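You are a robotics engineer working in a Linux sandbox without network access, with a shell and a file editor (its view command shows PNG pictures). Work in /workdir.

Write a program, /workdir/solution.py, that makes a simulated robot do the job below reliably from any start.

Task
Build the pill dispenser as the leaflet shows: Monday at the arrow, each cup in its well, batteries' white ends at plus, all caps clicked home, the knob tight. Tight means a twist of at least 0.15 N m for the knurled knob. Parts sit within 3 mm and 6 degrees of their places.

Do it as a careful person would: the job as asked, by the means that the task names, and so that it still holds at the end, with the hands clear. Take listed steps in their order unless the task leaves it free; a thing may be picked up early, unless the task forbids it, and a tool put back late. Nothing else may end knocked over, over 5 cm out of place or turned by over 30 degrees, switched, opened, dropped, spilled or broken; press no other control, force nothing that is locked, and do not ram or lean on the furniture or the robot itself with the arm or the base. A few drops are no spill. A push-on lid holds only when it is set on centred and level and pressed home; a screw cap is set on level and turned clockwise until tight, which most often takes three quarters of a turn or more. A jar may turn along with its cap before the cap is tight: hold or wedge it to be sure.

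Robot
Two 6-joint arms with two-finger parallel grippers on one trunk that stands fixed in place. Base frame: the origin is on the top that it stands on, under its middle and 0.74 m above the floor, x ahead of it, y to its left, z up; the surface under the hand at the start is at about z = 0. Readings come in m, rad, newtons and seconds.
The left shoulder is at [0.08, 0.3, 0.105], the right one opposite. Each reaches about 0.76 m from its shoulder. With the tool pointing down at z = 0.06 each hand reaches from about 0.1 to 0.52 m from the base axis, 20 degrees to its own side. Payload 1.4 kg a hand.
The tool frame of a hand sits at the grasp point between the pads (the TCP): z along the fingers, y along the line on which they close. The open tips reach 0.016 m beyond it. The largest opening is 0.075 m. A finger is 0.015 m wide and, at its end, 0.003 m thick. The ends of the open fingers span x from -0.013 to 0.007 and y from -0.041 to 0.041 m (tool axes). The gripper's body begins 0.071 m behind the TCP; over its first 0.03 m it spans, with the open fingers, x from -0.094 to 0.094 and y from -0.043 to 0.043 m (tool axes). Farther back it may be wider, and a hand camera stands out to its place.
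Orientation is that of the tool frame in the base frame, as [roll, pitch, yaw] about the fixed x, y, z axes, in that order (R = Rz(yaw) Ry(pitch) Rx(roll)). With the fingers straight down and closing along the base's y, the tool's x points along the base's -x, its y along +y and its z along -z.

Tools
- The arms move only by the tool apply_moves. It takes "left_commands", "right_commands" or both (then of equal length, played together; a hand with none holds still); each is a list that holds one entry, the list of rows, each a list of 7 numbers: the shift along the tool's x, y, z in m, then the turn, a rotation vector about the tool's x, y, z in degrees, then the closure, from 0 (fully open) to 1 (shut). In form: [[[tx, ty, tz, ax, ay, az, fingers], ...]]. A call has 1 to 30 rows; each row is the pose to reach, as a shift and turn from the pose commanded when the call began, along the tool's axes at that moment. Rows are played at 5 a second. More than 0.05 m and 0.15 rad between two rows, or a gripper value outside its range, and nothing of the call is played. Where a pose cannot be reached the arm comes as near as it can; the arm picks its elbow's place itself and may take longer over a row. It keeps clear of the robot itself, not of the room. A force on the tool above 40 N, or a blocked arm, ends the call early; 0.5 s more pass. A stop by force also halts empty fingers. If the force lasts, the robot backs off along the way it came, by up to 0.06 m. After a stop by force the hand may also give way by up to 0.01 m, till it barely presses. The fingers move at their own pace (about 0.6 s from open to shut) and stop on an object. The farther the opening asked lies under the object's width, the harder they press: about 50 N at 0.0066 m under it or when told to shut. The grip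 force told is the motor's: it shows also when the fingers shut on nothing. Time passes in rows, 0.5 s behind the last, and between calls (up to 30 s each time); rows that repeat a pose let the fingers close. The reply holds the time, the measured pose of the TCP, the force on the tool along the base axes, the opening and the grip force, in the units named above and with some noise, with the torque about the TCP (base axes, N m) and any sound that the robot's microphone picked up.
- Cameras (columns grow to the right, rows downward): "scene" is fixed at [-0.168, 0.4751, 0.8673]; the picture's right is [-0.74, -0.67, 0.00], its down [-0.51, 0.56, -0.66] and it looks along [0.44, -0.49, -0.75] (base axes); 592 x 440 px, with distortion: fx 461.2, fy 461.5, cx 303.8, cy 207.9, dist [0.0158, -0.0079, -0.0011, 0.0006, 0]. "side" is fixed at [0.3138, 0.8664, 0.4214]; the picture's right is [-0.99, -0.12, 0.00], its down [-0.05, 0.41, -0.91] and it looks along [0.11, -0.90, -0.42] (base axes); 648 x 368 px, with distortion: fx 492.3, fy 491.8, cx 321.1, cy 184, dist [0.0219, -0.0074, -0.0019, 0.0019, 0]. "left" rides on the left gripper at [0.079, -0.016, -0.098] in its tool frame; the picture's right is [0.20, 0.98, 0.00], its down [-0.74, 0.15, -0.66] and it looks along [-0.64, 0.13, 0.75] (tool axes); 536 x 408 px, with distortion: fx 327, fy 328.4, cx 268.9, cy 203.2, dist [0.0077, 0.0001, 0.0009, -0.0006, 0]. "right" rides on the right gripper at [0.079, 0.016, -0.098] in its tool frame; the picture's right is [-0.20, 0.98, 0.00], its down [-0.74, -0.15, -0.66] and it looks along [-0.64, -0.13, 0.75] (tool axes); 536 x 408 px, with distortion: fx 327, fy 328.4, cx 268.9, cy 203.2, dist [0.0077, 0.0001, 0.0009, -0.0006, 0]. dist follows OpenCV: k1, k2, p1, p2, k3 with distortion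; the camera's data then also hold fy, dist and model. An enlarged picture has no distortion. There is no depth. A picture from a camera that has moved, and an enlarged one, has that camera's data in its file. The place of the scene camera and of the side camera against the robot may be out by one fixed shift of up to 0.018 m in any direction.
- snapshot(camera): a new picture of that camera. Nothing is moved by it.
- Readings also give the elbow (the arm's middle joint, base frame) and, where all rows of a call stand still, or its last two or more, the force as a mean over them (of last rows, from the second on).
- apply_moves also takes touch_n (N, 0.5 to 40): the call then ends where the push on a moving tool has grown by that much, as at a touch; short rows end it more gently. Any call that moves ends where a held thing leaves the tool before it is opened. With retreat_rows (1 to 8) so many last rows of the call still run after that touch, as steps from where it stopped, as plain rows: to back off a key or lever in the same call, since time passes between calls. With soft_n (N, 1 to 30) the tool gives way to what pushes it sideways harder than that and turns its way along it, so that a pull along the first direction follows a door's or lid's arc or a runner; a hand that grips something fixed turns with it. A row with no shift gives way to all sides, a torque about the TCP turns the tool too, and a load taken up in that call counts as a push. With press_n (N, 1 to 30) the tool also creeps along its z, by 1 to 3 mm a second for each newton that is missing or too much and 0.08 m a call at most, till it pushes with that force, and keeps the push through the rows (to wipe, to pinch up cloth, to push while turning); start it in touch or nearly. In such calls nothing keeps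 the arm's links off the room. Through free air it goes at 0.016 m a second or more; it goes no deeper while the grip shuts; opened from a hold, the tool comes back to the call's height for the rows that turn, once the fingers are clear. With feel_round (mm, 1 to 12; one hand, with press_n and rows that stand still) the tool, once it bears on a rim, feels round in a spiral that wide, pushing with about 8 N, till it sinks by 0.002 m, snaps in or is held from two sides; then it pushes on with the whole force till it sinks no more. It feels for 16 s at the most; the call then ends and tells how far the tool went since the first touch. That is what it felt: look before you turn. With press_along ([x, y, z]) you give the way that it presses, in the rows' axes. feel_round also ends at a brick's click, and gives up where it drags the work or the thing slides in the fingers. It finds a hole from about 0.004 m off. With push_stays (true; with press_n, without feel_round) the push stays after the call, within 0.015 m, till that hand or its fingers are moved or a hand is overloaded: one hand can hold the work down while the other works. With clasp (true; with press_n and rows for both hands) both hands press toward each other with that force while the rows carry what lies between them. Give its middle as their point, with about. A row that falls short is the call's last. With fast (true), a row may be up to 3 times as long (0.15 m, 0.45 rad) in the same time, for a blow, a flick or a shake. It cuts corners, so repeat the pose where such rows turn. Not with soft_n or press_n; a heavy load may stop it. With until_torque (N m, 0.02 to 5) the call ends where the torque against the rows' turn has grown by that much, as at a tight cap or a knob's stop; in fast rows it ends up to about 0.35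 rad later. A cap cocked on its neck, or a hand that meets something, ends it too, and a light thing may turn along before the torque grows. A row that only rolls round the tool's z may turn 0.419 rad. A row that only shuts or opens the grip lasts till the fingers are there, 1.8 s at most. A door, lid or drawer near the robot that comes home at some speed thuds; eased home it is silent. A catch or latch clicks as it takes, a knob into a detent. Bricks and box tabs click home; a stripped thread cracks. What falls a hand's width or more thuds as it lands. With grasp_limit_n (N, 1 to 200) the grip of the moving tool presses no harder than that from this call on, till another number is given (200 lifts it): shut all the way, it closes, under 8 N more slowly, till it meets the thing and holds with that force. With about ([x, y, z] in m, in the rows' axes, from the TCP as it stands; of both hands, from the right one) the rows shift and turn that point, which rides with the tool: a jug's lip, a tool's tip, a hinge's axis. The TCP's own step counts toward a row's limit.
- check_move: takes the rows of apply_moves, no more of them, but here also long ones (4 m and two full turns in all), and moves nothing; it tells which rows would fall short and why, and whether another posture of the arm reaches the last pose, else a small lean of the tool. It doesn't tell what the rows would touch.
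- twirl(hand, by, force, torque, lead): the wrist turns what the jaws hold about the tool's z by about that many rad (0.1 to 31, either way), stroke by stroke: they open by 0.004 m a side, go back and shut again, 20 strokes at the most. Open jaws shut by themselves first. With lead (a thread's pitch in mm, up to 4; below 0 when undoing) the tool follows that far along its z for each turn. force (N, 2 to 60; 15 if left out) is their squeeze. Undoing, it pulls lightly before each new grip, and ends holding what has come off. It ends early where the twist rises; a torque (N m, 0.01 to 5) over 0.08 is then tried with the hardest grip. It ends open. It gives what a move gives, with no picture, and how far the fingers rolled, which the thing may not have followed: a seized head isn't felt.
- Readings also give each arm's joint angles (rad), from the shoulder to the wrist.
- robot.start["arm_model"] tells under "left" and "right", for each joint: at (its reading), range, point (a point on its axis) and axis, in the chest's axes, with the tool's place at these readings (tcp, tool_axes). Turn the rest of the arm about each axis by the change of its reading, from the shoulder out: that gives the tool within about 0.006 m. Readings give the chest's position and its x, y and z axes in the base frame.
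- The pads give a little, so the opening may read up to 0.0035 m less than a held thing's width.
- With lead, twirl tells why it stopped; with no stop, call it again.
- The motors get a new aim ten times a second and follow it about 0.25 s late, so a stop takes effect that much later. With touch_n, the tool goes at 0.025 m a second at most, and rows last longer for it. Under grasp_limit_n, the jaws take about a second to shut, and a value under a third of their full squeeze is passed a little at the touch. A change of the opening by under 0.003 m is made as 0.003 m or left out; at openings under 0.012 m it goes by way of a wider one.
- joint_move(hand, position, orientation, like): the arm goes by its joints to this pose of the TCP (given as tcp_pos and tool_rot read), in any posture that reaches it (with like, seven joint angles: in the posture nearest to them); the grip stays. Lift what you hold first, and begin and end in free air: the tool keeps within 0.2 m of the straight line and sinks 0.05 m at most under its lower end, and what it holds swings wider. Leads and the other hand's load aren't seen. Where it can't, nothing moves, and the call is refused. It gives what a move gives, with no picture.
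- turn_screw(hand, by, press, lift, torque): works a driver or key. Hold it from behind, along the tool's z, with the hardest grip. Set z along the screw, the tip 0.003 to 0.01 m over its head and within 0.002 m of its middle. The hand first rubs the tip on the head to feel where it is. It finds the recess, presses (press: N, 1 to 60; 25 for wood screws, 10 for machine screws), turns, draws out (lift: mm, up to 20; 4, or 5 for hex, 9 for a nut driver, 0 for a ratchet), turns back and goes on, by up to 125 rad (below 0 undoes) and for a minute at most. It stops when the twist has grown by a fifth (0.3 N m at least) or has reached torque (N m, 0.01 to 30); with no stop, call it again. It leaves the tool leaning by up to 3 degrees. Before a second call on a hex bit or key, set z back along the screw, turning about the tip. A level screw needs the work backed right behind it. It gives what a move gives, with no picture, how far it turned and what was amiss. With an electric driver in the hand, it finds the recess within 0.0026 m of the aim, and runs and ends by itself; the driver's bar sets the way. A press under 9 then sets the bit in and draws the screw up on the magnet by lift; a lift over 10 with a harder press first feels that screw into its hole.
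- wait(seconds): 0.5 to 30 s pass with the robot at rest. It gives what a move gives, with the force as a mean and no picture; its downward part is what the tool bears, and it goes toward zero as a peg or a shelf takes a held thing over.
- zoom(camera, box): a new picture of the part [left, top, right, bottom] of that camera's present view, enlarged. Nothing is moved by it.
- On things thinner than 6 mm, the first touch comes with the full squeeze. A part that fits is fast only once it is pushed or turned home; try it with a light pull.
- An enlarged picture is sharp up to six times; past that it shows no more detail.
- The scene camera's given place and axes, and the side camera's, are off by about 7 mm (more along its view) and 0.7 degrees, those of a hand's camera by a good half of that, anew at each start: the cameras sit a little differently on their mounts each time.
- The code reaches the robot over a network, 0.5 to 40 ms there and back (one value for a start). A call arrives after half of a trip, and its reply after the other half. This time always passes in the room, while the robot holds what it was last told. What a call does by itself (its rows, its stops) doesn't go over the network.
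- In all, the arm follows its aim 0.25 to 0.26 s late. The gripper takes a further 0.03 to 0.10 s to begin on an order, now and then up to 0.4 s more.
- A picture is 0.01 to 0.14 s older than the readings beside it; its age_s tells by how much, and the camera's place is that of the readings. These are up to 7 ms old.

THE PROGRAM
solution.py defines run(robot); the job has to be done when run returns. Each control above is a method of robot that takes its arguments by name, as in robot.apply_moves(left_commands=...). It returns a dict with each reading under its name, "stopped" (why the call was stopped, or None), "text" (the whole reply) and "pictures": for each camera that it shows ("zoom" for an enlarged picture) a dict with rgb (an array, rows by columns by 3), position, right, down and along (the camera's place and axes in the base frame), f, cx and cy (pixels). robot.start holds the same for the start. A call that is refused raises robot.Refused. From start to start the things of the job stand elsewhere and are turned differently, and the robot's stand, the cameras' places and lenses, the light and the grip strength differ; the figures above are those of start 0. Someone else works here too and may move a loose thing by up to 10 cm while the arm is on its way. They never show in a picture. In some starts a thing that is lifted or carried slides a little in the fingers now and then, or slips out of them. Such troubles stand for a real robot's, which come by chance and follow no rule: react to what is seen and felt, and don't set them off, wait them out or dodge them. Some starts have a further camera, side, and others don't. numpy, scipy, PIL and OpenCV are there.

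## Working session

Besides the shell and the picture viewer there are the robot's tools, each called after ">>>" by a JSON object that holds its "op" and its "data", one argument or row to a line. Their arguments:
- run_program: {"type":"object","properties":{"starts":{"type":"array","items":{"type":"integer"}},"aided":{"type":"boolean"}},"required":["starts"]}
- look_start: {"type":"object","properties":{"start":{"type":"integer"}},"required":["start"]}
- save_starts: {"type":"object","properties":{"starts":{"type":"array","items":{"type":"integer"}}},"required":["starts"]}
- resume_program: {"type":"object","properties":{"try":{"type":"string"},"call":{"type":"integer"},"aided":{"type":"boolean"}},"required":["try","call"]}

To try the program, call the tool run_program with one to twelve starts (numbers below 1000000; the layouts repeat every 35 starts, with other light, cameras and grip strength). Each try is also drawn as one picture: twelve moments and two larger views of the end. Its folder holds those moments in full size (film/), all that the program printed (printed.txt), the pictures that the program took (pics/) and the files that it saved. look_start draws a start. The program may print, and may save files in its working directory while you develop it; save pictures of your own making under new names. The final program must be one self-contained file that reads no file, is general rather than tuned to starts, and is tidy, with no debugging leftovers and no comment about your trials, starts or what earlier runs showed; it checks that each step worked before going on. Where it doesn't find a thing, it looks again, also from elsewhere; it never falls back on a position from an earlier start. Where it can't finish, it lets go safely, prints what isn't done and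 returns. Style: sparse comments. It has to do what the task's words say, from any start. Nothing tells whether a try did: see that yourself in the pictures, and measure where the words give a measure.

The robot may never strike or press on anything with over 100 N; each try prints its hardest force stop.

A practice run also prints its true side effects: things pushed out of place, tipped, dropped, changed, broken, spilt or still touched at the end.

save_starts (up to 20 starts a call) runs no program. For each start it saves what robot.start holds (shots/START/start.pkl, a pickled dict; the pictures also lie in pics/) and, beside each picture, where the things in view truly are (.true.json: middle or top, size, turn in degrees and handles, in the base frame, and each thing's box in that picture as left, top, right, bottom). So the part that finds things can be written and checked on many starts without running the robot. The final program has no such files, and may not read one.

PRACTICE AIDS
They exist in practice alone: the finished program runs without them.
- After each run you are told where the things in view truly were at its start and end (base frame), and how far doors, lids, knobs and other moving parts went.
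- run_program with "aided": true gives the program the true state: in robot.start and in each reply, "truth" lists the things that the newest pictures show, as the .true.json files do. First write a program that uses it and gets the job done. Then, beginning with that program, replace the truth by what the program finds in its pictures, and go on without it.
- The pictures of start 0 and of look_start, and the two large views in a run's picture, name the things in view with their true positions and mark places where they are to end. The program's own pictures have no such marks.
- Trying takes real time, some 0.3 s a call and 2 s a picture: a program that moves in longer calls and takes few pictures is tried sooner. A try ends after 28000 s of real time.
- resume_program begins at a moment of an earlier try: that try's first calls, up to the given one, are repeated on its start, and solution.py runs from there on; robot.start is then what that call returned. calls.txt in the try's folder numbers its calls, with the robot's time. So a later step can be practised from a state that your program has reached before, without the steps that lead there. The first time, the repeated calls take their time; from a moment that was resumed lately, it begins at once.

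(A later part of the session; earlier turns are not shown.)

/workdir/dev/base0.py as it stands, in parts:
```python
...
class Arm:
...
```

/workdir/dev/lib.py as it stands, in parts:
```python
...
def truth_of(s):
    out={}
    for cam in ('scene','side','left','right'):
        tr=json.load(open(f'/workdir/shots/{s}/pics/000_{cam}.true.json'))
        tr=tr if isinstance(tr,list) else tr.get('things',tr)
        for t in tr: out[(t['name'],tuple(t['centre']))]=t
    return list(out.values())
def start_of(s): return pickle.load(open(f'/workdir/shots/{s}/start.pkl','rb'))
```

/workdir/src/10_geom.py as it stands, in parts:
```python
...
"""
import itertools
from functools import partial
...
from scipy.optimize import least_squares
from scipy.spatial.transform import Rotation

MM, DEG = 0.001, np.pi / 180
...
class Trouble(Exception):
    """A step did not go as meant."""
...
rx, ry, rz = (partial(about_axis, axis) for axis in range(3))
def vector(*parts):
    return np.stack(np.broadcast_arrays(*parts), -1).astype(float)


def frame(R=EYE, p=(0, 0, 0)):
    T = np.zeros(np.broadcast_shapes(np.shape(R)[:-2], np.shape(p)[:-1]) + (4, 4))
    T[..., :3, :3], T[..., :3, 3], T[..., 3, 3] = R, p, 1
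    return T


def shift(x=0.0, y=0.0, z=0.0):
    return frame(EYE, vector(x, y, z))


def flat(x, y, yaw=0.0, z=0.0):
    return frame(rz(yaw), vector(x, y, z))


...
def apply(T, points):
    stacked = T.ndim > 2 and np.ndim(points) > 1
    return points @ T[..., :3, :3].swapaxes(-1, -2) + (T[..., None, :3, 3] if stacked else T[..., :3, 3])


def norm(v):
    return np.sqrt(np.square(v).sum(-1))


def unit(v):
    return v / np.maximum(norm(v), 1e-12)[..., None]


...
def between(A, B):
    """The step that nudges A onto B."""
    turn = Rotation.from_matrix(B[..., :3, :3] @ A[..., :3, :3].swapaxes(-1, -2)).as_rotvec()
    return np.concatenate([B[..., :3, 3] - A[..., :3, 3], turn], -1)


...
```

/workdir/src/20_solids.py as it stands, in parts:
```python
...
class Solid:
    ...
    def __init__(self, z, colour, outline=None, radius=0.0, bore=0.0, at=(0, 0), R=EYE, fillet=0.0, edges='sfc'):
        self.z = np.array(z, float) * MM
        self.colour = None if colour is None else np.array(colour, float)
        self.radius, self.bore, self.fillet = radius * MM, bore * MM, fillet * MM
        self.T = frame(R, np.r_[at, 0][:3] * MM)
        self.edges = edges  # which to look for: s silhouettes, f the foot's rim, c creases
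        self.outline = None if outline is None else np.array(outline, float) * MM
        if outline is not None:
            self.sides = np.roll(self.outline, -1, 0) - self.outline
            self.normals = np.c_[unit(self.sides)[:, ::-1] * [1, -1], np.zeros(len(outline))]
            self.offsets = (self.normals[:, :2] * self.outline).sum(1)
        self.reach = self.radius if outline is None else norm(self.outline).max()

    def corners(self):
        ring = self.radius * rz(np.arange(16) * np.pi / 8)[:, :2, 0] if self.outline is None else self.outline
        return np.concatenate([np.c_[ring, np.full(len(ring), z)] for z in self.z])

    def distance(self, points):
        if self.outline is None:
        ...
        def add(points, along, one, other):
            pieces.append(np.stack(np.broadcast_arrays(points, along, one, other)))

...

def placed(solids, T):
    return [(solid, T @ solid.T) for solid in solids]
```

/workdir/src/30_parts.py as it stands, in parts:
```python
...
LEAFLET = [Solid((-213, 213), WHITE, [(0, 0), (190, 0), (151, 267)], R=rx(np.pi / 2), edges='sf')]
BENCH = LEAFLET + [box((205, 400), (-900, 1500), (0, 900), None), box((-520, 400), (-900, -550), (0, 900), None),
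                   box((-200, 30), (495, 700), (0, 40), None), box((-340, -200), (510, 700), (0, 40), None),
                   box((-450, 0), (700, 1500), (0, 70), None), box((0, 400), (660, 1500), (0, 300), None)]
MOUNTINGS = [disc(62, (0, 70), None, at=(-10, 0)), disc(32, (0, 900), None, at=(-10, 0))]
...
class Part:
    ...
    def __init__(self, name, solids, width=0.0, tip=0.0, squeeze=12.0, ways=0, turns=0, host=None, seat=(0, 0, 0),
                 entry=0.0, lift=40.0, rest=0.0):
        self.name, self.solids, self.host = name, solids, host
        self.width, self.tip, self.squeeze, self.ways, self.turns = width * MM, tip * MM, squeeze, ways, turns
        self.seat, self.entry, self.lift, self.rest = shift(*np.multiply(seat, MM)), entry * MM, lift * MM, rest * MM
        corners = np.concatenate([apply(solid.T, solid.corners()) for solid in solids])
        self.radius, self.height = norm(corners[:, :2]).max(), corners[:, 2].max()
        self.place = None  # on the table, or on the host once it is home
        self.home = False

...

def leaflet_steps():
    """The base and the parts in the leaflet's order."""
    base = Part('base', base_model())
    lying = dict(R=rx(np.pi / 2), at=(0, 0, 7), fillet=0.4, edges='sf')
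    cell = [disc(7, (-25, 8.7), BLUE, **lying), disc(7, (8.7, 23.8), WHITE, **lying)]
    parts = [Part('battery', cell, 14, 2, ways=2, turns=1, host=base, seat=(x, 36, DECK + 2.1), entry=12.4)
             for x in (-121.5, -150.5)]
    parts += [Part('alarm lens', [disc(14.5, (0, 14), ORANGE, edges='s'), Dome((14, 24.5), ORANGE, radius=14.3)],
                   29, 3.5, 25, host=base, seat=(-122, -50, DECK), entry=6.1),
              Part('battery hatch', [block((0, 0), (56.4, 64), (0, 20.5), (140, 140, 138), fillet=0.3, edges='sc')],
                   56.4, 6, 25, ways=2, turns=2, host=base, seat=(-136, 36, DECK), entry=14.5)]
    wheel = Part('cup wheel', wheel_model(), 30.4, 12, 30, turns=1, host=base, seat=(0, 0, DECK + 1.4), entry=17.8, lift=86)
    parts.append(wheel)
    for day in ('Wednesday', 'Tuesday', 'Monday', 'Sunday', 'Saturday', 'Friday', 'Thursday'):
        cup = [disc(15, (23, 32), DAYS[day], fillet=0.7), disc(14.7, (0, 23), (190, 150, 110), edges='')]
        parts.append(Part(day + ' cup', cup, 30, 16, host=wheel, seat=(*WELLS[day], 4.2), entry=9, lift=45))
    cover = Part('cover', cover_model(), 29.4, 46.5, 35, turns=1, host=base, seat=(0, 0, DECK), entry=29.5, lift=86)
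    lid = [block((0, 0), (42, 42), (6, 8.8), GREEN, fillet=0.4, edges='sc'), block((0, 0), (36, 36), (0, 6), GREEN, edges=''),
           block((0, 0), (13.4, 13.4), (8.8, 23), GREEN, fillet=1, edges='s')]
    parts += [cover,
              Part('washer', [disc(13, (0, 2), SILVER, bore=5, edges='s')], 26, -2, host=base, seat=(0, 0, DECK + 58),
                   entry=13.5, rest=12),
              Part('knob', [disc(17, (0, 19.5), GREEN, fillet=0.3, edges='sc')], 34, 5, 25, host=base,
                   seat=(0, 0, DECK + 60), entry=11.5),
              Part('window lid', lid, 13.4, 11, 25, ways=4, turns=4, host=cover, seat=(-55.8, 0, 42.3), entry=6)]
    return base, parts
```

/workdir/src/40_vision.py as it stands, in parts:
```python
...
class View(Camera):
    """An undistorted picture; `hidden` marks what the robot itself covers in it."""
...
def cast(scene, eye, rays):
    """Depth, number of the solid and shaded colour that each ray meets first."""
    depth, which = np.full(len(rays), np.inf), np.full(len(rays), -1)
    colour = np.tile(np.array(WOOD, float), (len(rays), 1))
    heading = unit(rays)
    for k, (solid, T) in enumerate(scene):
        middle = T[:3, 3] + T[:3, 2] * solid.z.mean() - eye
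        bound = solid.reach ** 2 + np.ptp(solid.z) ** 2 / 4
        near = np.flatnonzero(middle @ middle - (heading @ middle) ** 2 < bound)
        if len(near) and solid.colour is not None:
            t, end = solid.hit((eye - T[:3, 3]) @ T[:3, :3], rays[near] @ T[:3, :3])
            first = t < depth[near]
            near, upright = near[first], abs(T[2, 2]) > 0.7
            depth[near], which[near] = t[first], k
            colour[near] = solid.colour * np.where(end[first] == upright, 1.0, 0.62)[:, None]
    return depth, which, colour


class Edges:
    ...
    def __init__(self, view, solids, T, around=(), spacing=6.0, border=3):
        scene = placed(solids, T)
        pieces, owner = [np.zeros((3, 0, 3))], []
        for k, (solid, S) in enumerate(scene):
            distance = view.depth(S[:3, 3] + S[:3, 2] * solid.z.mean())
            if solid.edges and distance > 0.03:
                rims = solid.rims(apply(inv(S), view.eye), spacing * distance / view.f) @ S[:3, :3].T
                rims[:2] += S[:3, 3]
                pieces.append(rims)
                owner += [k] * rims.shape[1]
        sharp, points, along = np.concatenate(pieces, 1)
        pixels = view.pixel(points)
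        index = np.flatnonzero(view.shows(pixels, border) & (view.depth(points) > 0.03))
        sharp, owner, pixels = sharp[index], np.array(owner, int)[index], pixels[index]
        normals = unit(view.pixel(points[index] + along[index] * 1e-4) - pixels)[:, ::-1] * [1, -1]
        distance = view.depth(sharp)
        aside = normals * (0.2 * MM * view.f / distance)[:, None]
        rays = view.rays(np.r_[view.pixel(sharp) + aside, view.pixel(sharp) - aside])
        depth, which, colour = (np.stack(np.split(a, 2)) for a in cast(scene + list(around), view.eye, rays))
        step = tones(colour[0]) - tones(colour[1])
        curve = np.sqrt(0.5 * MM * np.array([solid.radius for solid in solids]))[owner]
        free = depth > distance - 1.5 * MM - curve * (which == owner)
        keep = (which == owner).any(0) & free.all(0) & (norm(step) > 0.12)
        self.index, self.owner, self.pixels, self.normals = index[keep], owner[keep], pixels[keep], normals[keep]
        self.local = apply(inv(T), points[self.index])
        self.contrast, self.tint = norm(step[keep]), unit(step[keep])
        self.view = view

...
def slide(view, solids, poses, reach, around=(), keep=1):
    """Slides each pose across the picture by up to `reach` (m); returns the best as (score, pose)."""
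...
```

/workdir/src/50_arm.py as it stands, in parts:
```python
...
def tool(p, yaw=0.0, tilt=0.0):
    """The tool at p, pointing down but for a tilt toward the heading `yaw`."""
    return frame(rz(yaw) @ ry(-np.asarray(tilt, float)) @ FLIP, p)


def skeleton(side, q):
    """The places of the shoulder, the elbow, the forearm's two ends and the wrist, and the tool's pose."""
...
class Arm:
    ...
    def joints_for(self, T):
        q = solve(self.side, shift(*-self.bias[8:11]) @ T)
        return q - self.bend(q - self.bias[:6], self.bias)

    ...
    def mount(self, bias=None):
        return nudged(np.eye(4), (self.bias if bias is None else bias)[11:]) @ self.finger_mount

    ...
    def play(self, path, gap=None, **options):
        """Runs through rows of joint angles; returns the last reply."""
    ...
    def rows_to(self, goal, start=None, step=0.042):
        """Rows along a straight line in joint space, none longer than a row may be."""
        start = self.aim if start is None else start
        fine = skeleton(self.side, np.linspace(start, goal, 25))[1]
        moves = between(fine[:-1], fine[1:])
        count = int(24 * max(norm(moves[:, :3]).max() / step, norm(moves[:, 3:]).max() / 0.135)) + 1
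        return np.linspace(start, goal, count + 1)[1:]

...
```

```bash
cd /workdir; python3 - <<'E'
s=open('/workdir/src/30_parts.py').read()
a=s.index("        corners = np.concatenate([apply(solid.T"); b=s.index("def leaflet_steps")
s=s[:a]+'''        self.corners = np.concatenate([apply(solid.T, solid.corners()) for solid in solids])
        self.radius, self.height = norm(self.corners[:, :2]).max(), self.corners[:, 2].max()
        self.balls = self.filling()
        self.place = None  # its pose on the table, or on its host once it is home
        self.home = False

    @property
    def pose(self):
        return self.host.pose @ self.place if self.home else self.place

    def filling(self):
        """Balls (x, y, z, radius) that fill the part, for keeping it clear of things."""
        sides = ConvexHull(self.corners[:, :2]).equations
        r = min(max(self.height / 2, 5 * MM), 14 * MM)
        a = np.arange(-8, 9) * 1.3 * r
        balls = vector(*np.meshgrid(a, a, np.unique([r, max(self.height - r, r)])), r).reshape(-1, 4)
        return balls[(balls[:, :2] @ sides[:, :2].T + sides[:, 2]).max(1) < -0.3 * r]


'''+s[b:]
open('/workdir/src/30_parts.py','w').write(s)
s=open('/workdir/src/10_geom.py').read()
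s=s.replace("from scipy.spatial.transform","from scipy.sparse.csgraph import shortest_path\nfrom scipy.spatial import ConvexHull\nfrom scipy.spatial.transform")
s=s.replace("import itertools","import copy\nimport itertools")
open('/workdir/src/10_geom.py','w').write(s)
s=open('/workdir/src/20_solids.py').read()
s=s.replace('''def placed(solids, T):
    return [(solid, T @ solid.T) for solid in solids]
''','''def placed(solids, T):
    copies = [copy.copy(solid) for solid in solids]
    for solid in copies:
        solid.T = T @ solid.T
    return copies


def distance_to(solids, points, limit):
    """How far each point is from the nearest solid, up to a limit."""
    shape, points = points.shape[:-1], points.reshape(-1, 3)
    least = np.full(len(points), float(limit))
    x, y, z = np.ascontiguousarray(points.T)
    for solid in solids:
        corners = apply(solid.T, solid.corners)
        low, high = corners.min(0) - limit, corners.max(0) + limit
        near = np.flatnonzero((z < high[2]) & (y > low[1]) & (y < high[1]) & (x > low[0]) & (x < high[0]))
        if len(near):
            least[near] = np.minimum(least[near], solid.distance((points[near] - solid.T[:3, 3]) @ solid.T[:3, :3]))
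    return least.reshape(shape)
''')
s=s.replace('''    def corners(self):
        ring = self.radius * rz(np.arange(16) * np.pi / 8)[:, :2, 0] if self.outline is None else self.outline
        return np.concatenate([np.c_[ring, np.full(len(ring), z)] for z in self.z])

''','')
s=s.replace('''        self.reach = self.radius if outline is None else norm(self.outline).max()
''','''        ring = self.radius * rz(np.arange(16) * np.pi / 8)[:, :2, 0] if outline is None else self.outline
        self.corners = np.concatenate([np.c_[ring, np.full(len(ring), height)] for height in self.z])
        self.reach = norm(ring).max()
''')
open('/workdir/src/20_solids.py','w').write(s)
s=open('/workdir/src/30_parts.py').read()
s=s.replace("solid.corners()","solid.corners")
open('/workdir/src/30_parts.py','w').write(s)
s=open('/workdir/src/40_vision.py').read()
s=s.replace("""    for k, (solid, T) in enumerate(scene):
        middle""","""    for k, solid in enumerate(scene):
        T = solid.T
        middle""")
s=s.replace("""        for k, (solid, S) in enumerate(scene):
            distance""","""        for k, solid in enumerate(scene):
            S = solid.T
            distance""")
open('/workdir/src/40_vision.py','w').write(s)
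E
cat > src/60_plan.py <<'E'
# ---------------------------------------------------------------- planning

YAWS = np.arange(36) * 10 * DEG
TILTS = np.array([-20, -10, 0, 6, 12, 20, 28, 36]) * DEG
PINCH = np.array([0, 0, 0.011])  # where the pads meet a part, in the tool frame
MARGIN = 0.02
LOOSE_HEIGHT = 0.04  # travel stays above this, since loose things may have been moved
HOVER = 0.05


def grasps(part):
    """Poses of the tool on a part, by yaw and tilt."""
    G = tool((0, 0, 0), YAWS[:, None], TILTS)
    height = part.tip + 5 * MM + 3 * MM * abs(np.sin(TILTS))
    return shift(z=height) @ G @ shift(*-PINCH)


def opening(part, spare=22 * MM):
    return min(part.width + spare, OPEN)


class Planner:
    """Knows where things are, and finds grips, views and ways that keep clear of them."""

    def __init__(self, robot):
        self.robot = robot
        self.arms = [Arm(robot, 'left'), Arm(robot, 'right')]
        self.base, self.parts = leaflet_steps()
        self.bench = None
        self.fixtures = []
        self.random = np.random.default_rng(0)

    def other(self, arm):
        return self.arms[arm is self.arms[0]]

    def things(self, without=()):
        """The solids of all that stands on the table."""
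        held = [arm.load for arm in self.arms]
        known = [p for p in [self.base] + self.parts if p.place is not None and p not in without and p not in held]
        return self.fixtures + [solid for part in known for solid in placed(part.solids, part.pose)]

    def obstacles(self, without=()):
        return MOUNTINGS + ([] if self.bench is None else placed(BENCH, self.bench)) + self.things(without)

    def clearance(self, arm, q, gap, solids, load=None, floor=-1.0, other=None):
        """The least distance of an arm and its load from the solids, a floor, itself and the other arm."""
        centres, radii = arm.balls(q, gap, load)
        least = np.minimum(distance_to(solids, centres, 0.09), centres[..., 2] - floor) - radii
        other_arm = self.other(arm)
        far, sizes = other_arm.balls(other_arm.q if other is None else other, OPEN)
        if abs(far[:, 1] - centres[..., 1].mean()).min() < 0.7:
            apart = np.sqrt(np.maximum((centres ** 2).sum(-1)[..., None] + (far ** 2).sum(-1) - 2 * centres @ far.T, 0))
            least = np.minimum(least, (apart - sizes).min(-1) - radii)
        own = norm(centres[..., :-9, None, :] - centres[..., None, -9:-7, :]).min(-1) - radii[:-9] - 0.03
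        return np.minimum(least.min(-1), own.min(-1))

    @staticmethod
    def load_balls(arm):
        return None if arm.load is None else np.c_[apply(arm.grip, arm.load.balls[:, :3]), arm.load.balls[:, 3]]

    def route(self, arm, goal, gap):
        """Corners, in joint space, of a short way to the goal."""
        start, solids, load = arm.aim, self.obstacles(), self.load_balls(arm)
        clear = partial(self.clearance, arm, gap=gap, solids=solids, load=load, floor=LOOSE_HEIGHT)
        ends = np.array([start, goal])
        end_places, end_room = skeleton(arm.side, ends)[1][:, :3, 3], clear(ends)

        def passable(a, b):
            q = arm.rows_to(b, a, step=0.015)
            away = norm(skeleton(arm.side, q)[1][:, None, :3, 3] - end_places)
            return (clear(q) >= np.minimum((end_room + 0.2 * away).min(1), MARGIN) - 1 * MM).all()

        if passable(start, goal):
            return [goal]
        for boldness in (0.6, 1.0, 1.4, 1.8):
            share = np.clip(self.random.uniform(-0.4, 1.4, (500, 1)), 0, 1)
            q = start + share * (goal - start) + self.random.normal(0, boldness, (500, 6)) * [0.15, 0.3, 0.3, 0.25, 0.06, 0.3]
            q = q[(arm.room(q) > 0.04) & (skeleton(arm.side, q)[1][:, 2, 2] < -0.6)]
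            nodes = np.r_[ends, q[clear(q) > MARGIN][:70]]
            lengths = norm((nodes[:, None] - nodes) * [1, 1, 1, 0.8, 0.8, 0.3]) + 0.1
            lengths[0, 1] = lengths[1, 0] = np.inf
            tried = set()
            for _ in range(150):
                before = shortest_path(lengths, indices=0, return_predecessors=True)[1]
                way = [1]
                while way[-1] > 0:
                    way.append(before[way[-1]])
                if way[-1] < 0:
                    break
                for a, b in zip(way, way[1:]):
                    if (a, b) not in tried and not passable(nodes[b], nodes[a]):
                        lengths[a, b] = lengths[b, a] = np.inf
                        break
                    tried.add((a, b))
                else:
                    return nodes[way[-2::-1]]
        raise Trouble('no clear way')

    def travel(self, arm, T, gap=None):
        rows, at = [], arm.aim
        for corner in self.route(arm, arm.joints_for(T), max(arm.gap, gap or 0)):
            rows += [*arm.rows_to(corner, at), corner]
            at = corner
        arm.play(rows, gap)
        if arm.cut_short:
            raise Trouble('stopped on the way')

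    def rest_pose(self, arm):
        """Folded, and turned as far from the work as the room allows."""
        heading = arm.side * np.arange(70, -21, -10) * DEG
        T = tool(arm.foot + vector(0.25 * np.cos(heading), 0.25 * np.sin(heading), 0.17), heading, 15 * DEG)
        room = self.clearance(arm, arm.joints_for(T), OPEN, [] if self.bench is None else placed(BENCH, self.bench))
        return T[np.argmax(np.minimum(room, 0.03))]

    def give_way(self, arm):
        """Sends the other arm to rest."""
        other = self.other(arm)
        T = self.rest_pose(other)
        if norm(between(other.pose, T)[:3]) > 0.03:
            self.travel(other, T)

    def effort(self, arm, T, lift, gap, solids):
        """How awkward it is to come down from `lift` to each of the poses T; inf where the arm can't."""
        q = arm.joints_for(shift(z=np.array([0, 0.4, 1])[:, None] * lift) @ T.reshape(-1, 4, 4))
        room, cost = arm.room(q).min(0), np.full(q.shape[1], np.inf)
        ok = np.flatnonzero(room > 0.045)
        if len(ok):
            other = self.other(arm)
            clear = self.clearance(arm, q[:, ok], gap, solids, other=other.joints_for(self.rest_pose(other))).min(0)
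            stretch = np.maximum(q[0, ok, 2] - 2.0, 0)
            cost[ok] = np.where(clear > 0, 0.06 / room[ok] + 0.003 / (abs(clear) + 0.002) + stretch, np.inf)
        return cost.reshape(T.shape[:-2])

    def grip_costs(self, part, pose, lift, spare):
        """Costs by arm, yaw and tilt of holding the part at this pose."""
        costs = np.full((2, len(YAWS), len(TILTS)), np.inf)
        yaws = np.arange(9, 45, 36 // (part.ways or 36)) % 36
        T, solids = pose @ grasps(part)[yaws], self.obstacles([part])
        for k, arm in enumerate(self.arms):
            costs[k, yaws] = self.effort(arm, T, lift, opening(part, spare), solids) + 2.5 * (TILTS - 4 * DEG) ** 2
        return costs

    def free_spots(self, part):
        """Places on the table where the part can be put down for a new grip, the roomiest near its seat first."""
        spots = vector(*np.meshgrid(np.arange(0.12, 0.5, 0.025), np.arange(-0.6, 0.6, 0.025)), 0.006).reshape(-1, 3)
        room = distance_to(self.obstacles([part]), spots, part.radius + 0.06) - part.radius
        cost = norm(spots - part.host.pose[:3, 3]) + 0.5 * norm(spots - part.pose[:3, 3]) - 4 * room
        chosen = []
        for spot in spots[np.argsort(cost)][room[np.argsort(cost)] > 0.018]:
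            if all(norm(spot - earlier) > 0.06 for earlier in chosen):
                chosen.append(spot)
        return chosen[:16]

    def next_move(self, part):
        """The arm, its grip and where the part goes: onto its seat if one grip will do, else onto a free spot."""
        taking = self.grip_costs(part, part.pose, HOVER, 22 * MM)
        seat = part.host.pose @ part.seat
        placing = self.grip_costs(part, seat, part.lift + 6 * MM, 8 * MM)
        steps = np.arange(0, 36, 36 // (part.turns or 36))
        turned = np.array([np.roll(placing, -k, 1) for k in steps])
        total = taking + turned
        k, arm, yaw, tilt = np.unravel_index(total.argmin(), total.shape)
        best = total.min(), arm, yaw, tilt, part.seat @ flat(0, 0, YAWS[steps[k]]), True
        if best[0] > 2.6:
            later = turned.min(0)
            turns = np.arange(0, 9 if part.ways == 4 else 36, 3 if part.ways else 36)
            for spot, turn in itertools.product(self.free_spots(part), turns):
                pose = flat(spot[0], spot[1], YAWS[turn])
                there = self.grip_costs(part, pose, HOVER, 22 * MM)
                for k in range(1 if part.ways else 36):
                    rolled = np.roll(there, -k, 1)
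                    total = taking + rolled + (rolled + later).min() + 1.0
                    if total.min() < best[0]:
                        best = (total.min(), *np.unravel_index(total.argmin(), total.shape), pose @ flat(0, 0, YAWS[k]), False)
        cost, arm, yaw, tilt, target, final = best
        if not np.isfinite(cost):
            raise Trouble('no grip reaches the ' + part.name)
        return self.arms[arm], grasps(part)[yaw, tilt], target, final

    def viewpoints(self, arm, point, distances, tilts=(-15, 0, 10, 20, 30), leans=(0,)):
        """Poses of the tool from which its camera looks at the point, and their costs."""
        yaw, tilt, lean, distance = (a.ravel() for a in np.meshgrid(np.arange(-100, 101, 20), tilts, leans, distances))
        T = tool((0, 0, 0), arm.heading(point) + yaw * DEG, tilt * DEG) @ frame(rx(lean * DEG))
        camera = T @ arm.mount()
        T[:, :3, 3] = point - camera[:, :3, 3] - distance[:, None] * (camera[:, :3, :3] @ unit(np.array([0, -0.3, 1])))
        q = arm.joints_for(T)
        keep = arm.room(q) > 0.06
        T, q, distance = T[keep], q[keep], distance[keep]
        if not len(T):
            return T, distance
        other = self.other(arm)
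        keep = self.clearance(arm, q, OPEN, self.obstacles(), self.load_balls(arm), LOOSE_HEIGHT,
                              other.joints_for(self.rest_pose(other))) > MARGIN
        slant = 1 - unit(apply(T, arm.mount()[:3, 3]) - point)[:, 2]
        return T[keep], (5 * distance + 2 * slant + 0.05 / arm.room(q))[keep]


E
cat > dev/plan_test.py <<'E'
exec(open('/workdir/dev/lib.py').read())
exec(open('/workdir/dev/truthmap.py').read())
class R: pass
for s in map(int,sys.argv[1:]) if len(sys.argv)>1 else range(35):
    r=R(); r.start=start_of(s); P=Planner(r); tr=truth_of(s); set_truth(P,tr)
    v=View(r.start['pictures']['scene']); b=P.base.pose
    P.bench=flat(0.53,slide(v,LEAFLET,[flat(0.53,b[1,3])],0.1)[0][1][1,3])
    out=[]; t0=time.time()
    for p in P.parts:
        if p.place is None: out.append('?'+p.name[:3]); p.place,p.home=p.seat,True; continue
        txt=p.name[:3]+':'
        try:
            for k in range(3):
                arm,G,target,final=P.next_move(p); txt+='%s%d'%(arm.hand[0].upper(),round(np.degrees(np.arcsin(-G[2,0]))))
                if final: break
                p.place=target
        except Trouble as e: txt+='FAIL'
        out.append(txt); p.place,p.home=p.seat,True
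    print(s,'%.0fs'%(time.time()-t0),' '.join(out),flush=True)
E
cat > dev/truthmap.py <<'E'
def truth_pose(t):
    n=t['name']; c=t['centre']; z=t['foot_top_z'][0]; T=flat(c[0],c[1],(t['yaw']+90)*DEG,z)
    if n=='dispenser base': T=T@shift(0.04)
    if n=='dispenser cover': T=T@shift(0.0065)
    return T
def truth_parts(P,tr):
    out=[]; bats=[p for p in P.parts if p.name=='battery']
    for t in tr:
        n=t['name']
        if n=='dispenser base': out.append((P.base,t))
        elif n=='dispenser battery':
            if bats: out.append((bats.pop(0),t))
        else:
            n={'dispenser cover':'cover','cover washer':'washer','knurled knob':'knob'}.get(n,n).replace(' dose','')
            out+=[(p,t) for p in P.parts if p.name.lower()==n]
    return out
def set_truth(P,tr):
    for p,t in truth_parts(P,tr): p.place=truth_pose(t)
E
python3 dev/plan_test.py
```

```text
0 4s bat:L-10L12 bat:L28 ala:L-10 bat:L6 cup:L28 Wed:R6 Tue:R0 Mon:R0 Sun:R12 Sat:R12 Fri:FAIL Thu:R12 cov:R20 was:R20 ?kno win:R12
1 4s bat:R6L6 bat:L6 ala:L0 bat:L0 cup:L12 Wed:L12 Tue:L12 Mon:L20 Sun:L12 Sat:L28 Fri:L12 Thu:L12 cov:R36 was:L20 ?kno win:L6
2 5s bat:L6 bat:L-10 ala:L6 bat:R20 cup:L12 Wed:L20 Tue:L12 Mon:L20 Sun:L12 Sat:R0L12 Fri:L28 Thu:L12 cov:R12L20 was:L20 ?kno win:L12
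3 1s bat:R28 bat:R6 ala:R36 bat:R0 cup:R6 Wed:R12 Tue:R6 Mon:R12 Sun:R6 Sat:R20 Fri:R6 Thu:R6 cov:FAIL was:R20 ?kno win:R12
4 5s bat:FAIL bat:L-10 ala:L6 bat:L0 cup:L12 Wed:R20 Tue:R20 Mon:R20 Sun:L12 Sat:L20 Fri:L12 Thu:L12 cov:R36 was:L28 ?kno win:L12
5 2s bat:R6 bat:R6 ala:R28 bat:R12 cup:R20 Wed:R6 Tue:R-20 Mon:R6 Sun:R6 Sat:R12 Fri:R0 Thu:R12 cov:R-20 was:R20 ?kno win:FAIL
6 1s bat:R12 bat:R12 ala:L-10 bat:R6 cup:L28 Wed:R6 Tue:R6 Mon:R6 Sun:R12 Sat:R12 Fri:R20 Thu:R12 cov:R28 was:R20 ?kno win:R12
7 6s bat:L-10 bat:FAIL ala:FAIL bat:L6 cup:L12 Wed:L20 Tue:R20 Mon:L12 Sun:L12 Sat:R6L6 Fri:L12 Thu:L12 cov:R36 was:L28 ?kno win:L12
8 2s bat:L6 bat:L-10 ala:L6 bat:L0 cup:L12 Wed:R20 Tue:L12 Mon:L12 Sun:L12 Sat:L20 Fri:L12 Thu:L20 cov:R12L20 was:L28 ?kno win:L12
9 6s bat:L20R12 bat:L6 ala:L20 bat:FAIL cup:L28 Wed:R6 Tue:R0 Mon:R6 Sun:R12 Sat:R12 Fri:R-10 Thu:R12 cov:R12R20 was:R20 ?kno win:R12
10 4s bat:R12 bat:L0L6 ala:L0 bat:L6 cup:L20 Wed:R12 Tue:R12 Mon:R12 Sun:L12 Sat:R20 Fri:R28 Thu:R20 cov:R28 was:R20 ?kno win:R20
11 5s bat:FAIL bat:R20 ala:R28 bat:R6 cup:R12 Wed:R12 Tue:R6 Mon:R12 Sun:R12 Sat:R20 Fri:R12 Thu:R12 cov:FAIL was:R20 ?kno win:R12
12 2s bat:L0 bat:L6 ala:L6 bat:L0 cup:L12 Wed:L12 Tue:L12 Mon:L20 Sun:L12 Sat:L28 Fri:L12 Thu:L20 cov:R12L20 was:L28 ?kno win:L6
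13 1s bat:R12 bat:L6 ala:L20 bat:L6 cup:L28 Wed:R6 Tue:R0 Mon:R6 Sun:R12 Sat:R12 Fri:R20 Thu:R12 cov:R20R20 was:R20 ?kno win:R12
14 1s bat:R12 bat:L20 ala:R12 bat:R-10 cup:R12 Wed:R6 Tue:R6 Mon:R6 Sun:R6 Sat:R12 Fri:R-10 Thu:R12 cov:R28 was:R20 ?kno win:R12
15 1s bat:R6 bat:R6 ala:R12 bat:R6 cup:R12 Wed:R12 Tue:R6 Mon:R6 Sun:R6 Sat:R20 Fri:R6 Thu:R12 cov:R36R12 was:R20 ?kno win:R6
16 1s bat:R12 bat:L12 ala:L12 bat:L0 cup:L20 Wed:R12 Tue:L12 Mon:R12 Sun:L12 Sat:R28 Fri:L28 Thu:R20 cov:R28 was:R20 ?kno win:L12
17 5s bat:R6R6 bat:L20 ala:L36 bat:R12 cup:R20 Wed:R6 Tue:R-10 Mon:R6 Sun:R6 Sat:R12 Fri:R-20 Thu:R12 cov:R20 was:R20 ?kno win:R12
18 6s bat:R-10 bat:FAIL ala:R0 bat:L12 cup:R20 Wed:R6 Tue:R0 Mon:R6 Sun:R0 Sat:R6 Fri:R6 Thu:R6 cov:R20 was:R20 ?kno win:L28
19 2s bat:L6 bat:L-10 ala:L6 bat:L0 cup:L12 Wed:L12 Tue:L-10 Mon:L20 Sun:L12 Sat:L20 Fri:L12 Thu:L20 cov:R36 ?was kno:L20 win:FAIL
20 6s bat:L0L12 bat:L12R12 ala:L-10 bat:L6 cup:L28 Wed:R12 Tue:R0 Mon:R12 Sun:L12 Sat:R20 Fri:L20 Thu:R20 cov:R28 was:R20 ?kno win:L20
21 5s bat:R20 bat:R-10 ala:L36 bat:R6 cup:R20 Wed:R6 Tue:R6 Mon:R6 Sun:R0 Sat:R6 Fri:R6 Thu:R6 cov:R36 was:R20 ?kno win:R6
22 1s bat:L12 bat:L12 ala:L-10 bat:R12 cup:L28 Wed:R6 Tue:R0 Mon:R6 Sun:R12 Sat:R12 Fri:R-10 Thu:R12 cov:R20 was:R20 ?kno win:L20
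23 1s bat:R20 bat:R0 ala:R12 bat:R12 cup:R28 Wed:R0 Tue:R6 Mon:R6 Sun:R12 Sat:R12 Fri:R-10 Thu:R12 cov:R20 was:R20 ?kno win:L28
24 2s bat:R12 bat:R6 ala:R6 bat:L20 cup:R20 Wed:R12 Tue:R6 Mon:R6 Sun:R6 Sat:R12 Fri:R12 Thu:R12 cov:R-20 was:R20 ?kno win:L6R12
25 3s bat:R20 bat:R20 ala:L0 bat:L0 cup:L12 Wed:R28 Tue:L20 Mon:L12 Sun:L12 Sat:R6L12 Fri:L12 Thu:L12 cov:R20L20 ?was kno:L20 win:L12
26 4s bat:FAIL bat:R6 ala:L36 bat:R0 cup:R20 Wed:R6 Tue:R6 Mon:R6 Sun:R6 Sat:R12 Fri:R12 Thu:R12 cov:R20 was:R20 ?kno win:R20
27 2s bat:L6 bat:L-10 ala:L6 bat:L6 cup:L20 Wed:R12 Tue:L12 Mon:R12 Sun:L20 Sat:R20 Fri:L28 Thu:R20 cov:R20R28 was:R20 ?kno win:L12
28 2s bat:L6 bat:L6 ala:L12 bat:R20 cup:L12 Wed:L12 Tue:L12 Mon:L12 Sun:L12 Sat:L12 Fri:L12 Thu:L12 cov:R6L20 was:L28 ?kno win:L20
29 4s bat:L0R12 bat:R-10 ala:R20 bat:R12 cup:L0R12 Wed:R6 Tue:L20 Mon:R0 Sun:R6 Sat:R12 Fri:L20 Thu:R6 cov:R20R20 was:R20 ?kno win:L28
30 2s bat:L20 bat:R-10 ala:R0 bat:L20 cup:R12 Wed:R6 Tue:R6 Mon:R6 Sun:R6 Sat:R12 Fri:R12 Thu:R12 cov:R28 was:R20 ?kno win:R36
31 1s bat:L12 bat:R12 ala:L0 bat:R20 cup:L-10 Wed:R12 Tue:R12 Mon:L20 Sun:L20 Sat:R28 Fri:R28 Thu:R20 cov:R28 was:R20 ?kno win:L20
32 3s bat:R0R12 bat:R6 ala:L12 bat:L6 cup:L20 Wed:R12 Tue:R12 Mon:L20 Sun:L12 Sat:R28 Fri:L20 Thu:R20 cov:R36 was:R20 ?kno win:L12
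33 2s bat:R0 bat:R6 ala:R12 bat:R0 cup:R12 Wed:R6 Tue:R-20 Mon:R6 Sun:R6 Sat:R12 Fri:R12 Thu:R12 cov:R28 was:R20 ?kno win:L12R12
34 2s bat:L-10 bat:L20 ala:L6 bat:L6 cup:L12 Wed:R20 Tue:L28 Mon:L20 Sun:L12 Sat:L36 Fri:L12 Thu:L20 cov:R36 was:L28 ?kno win:L20
```

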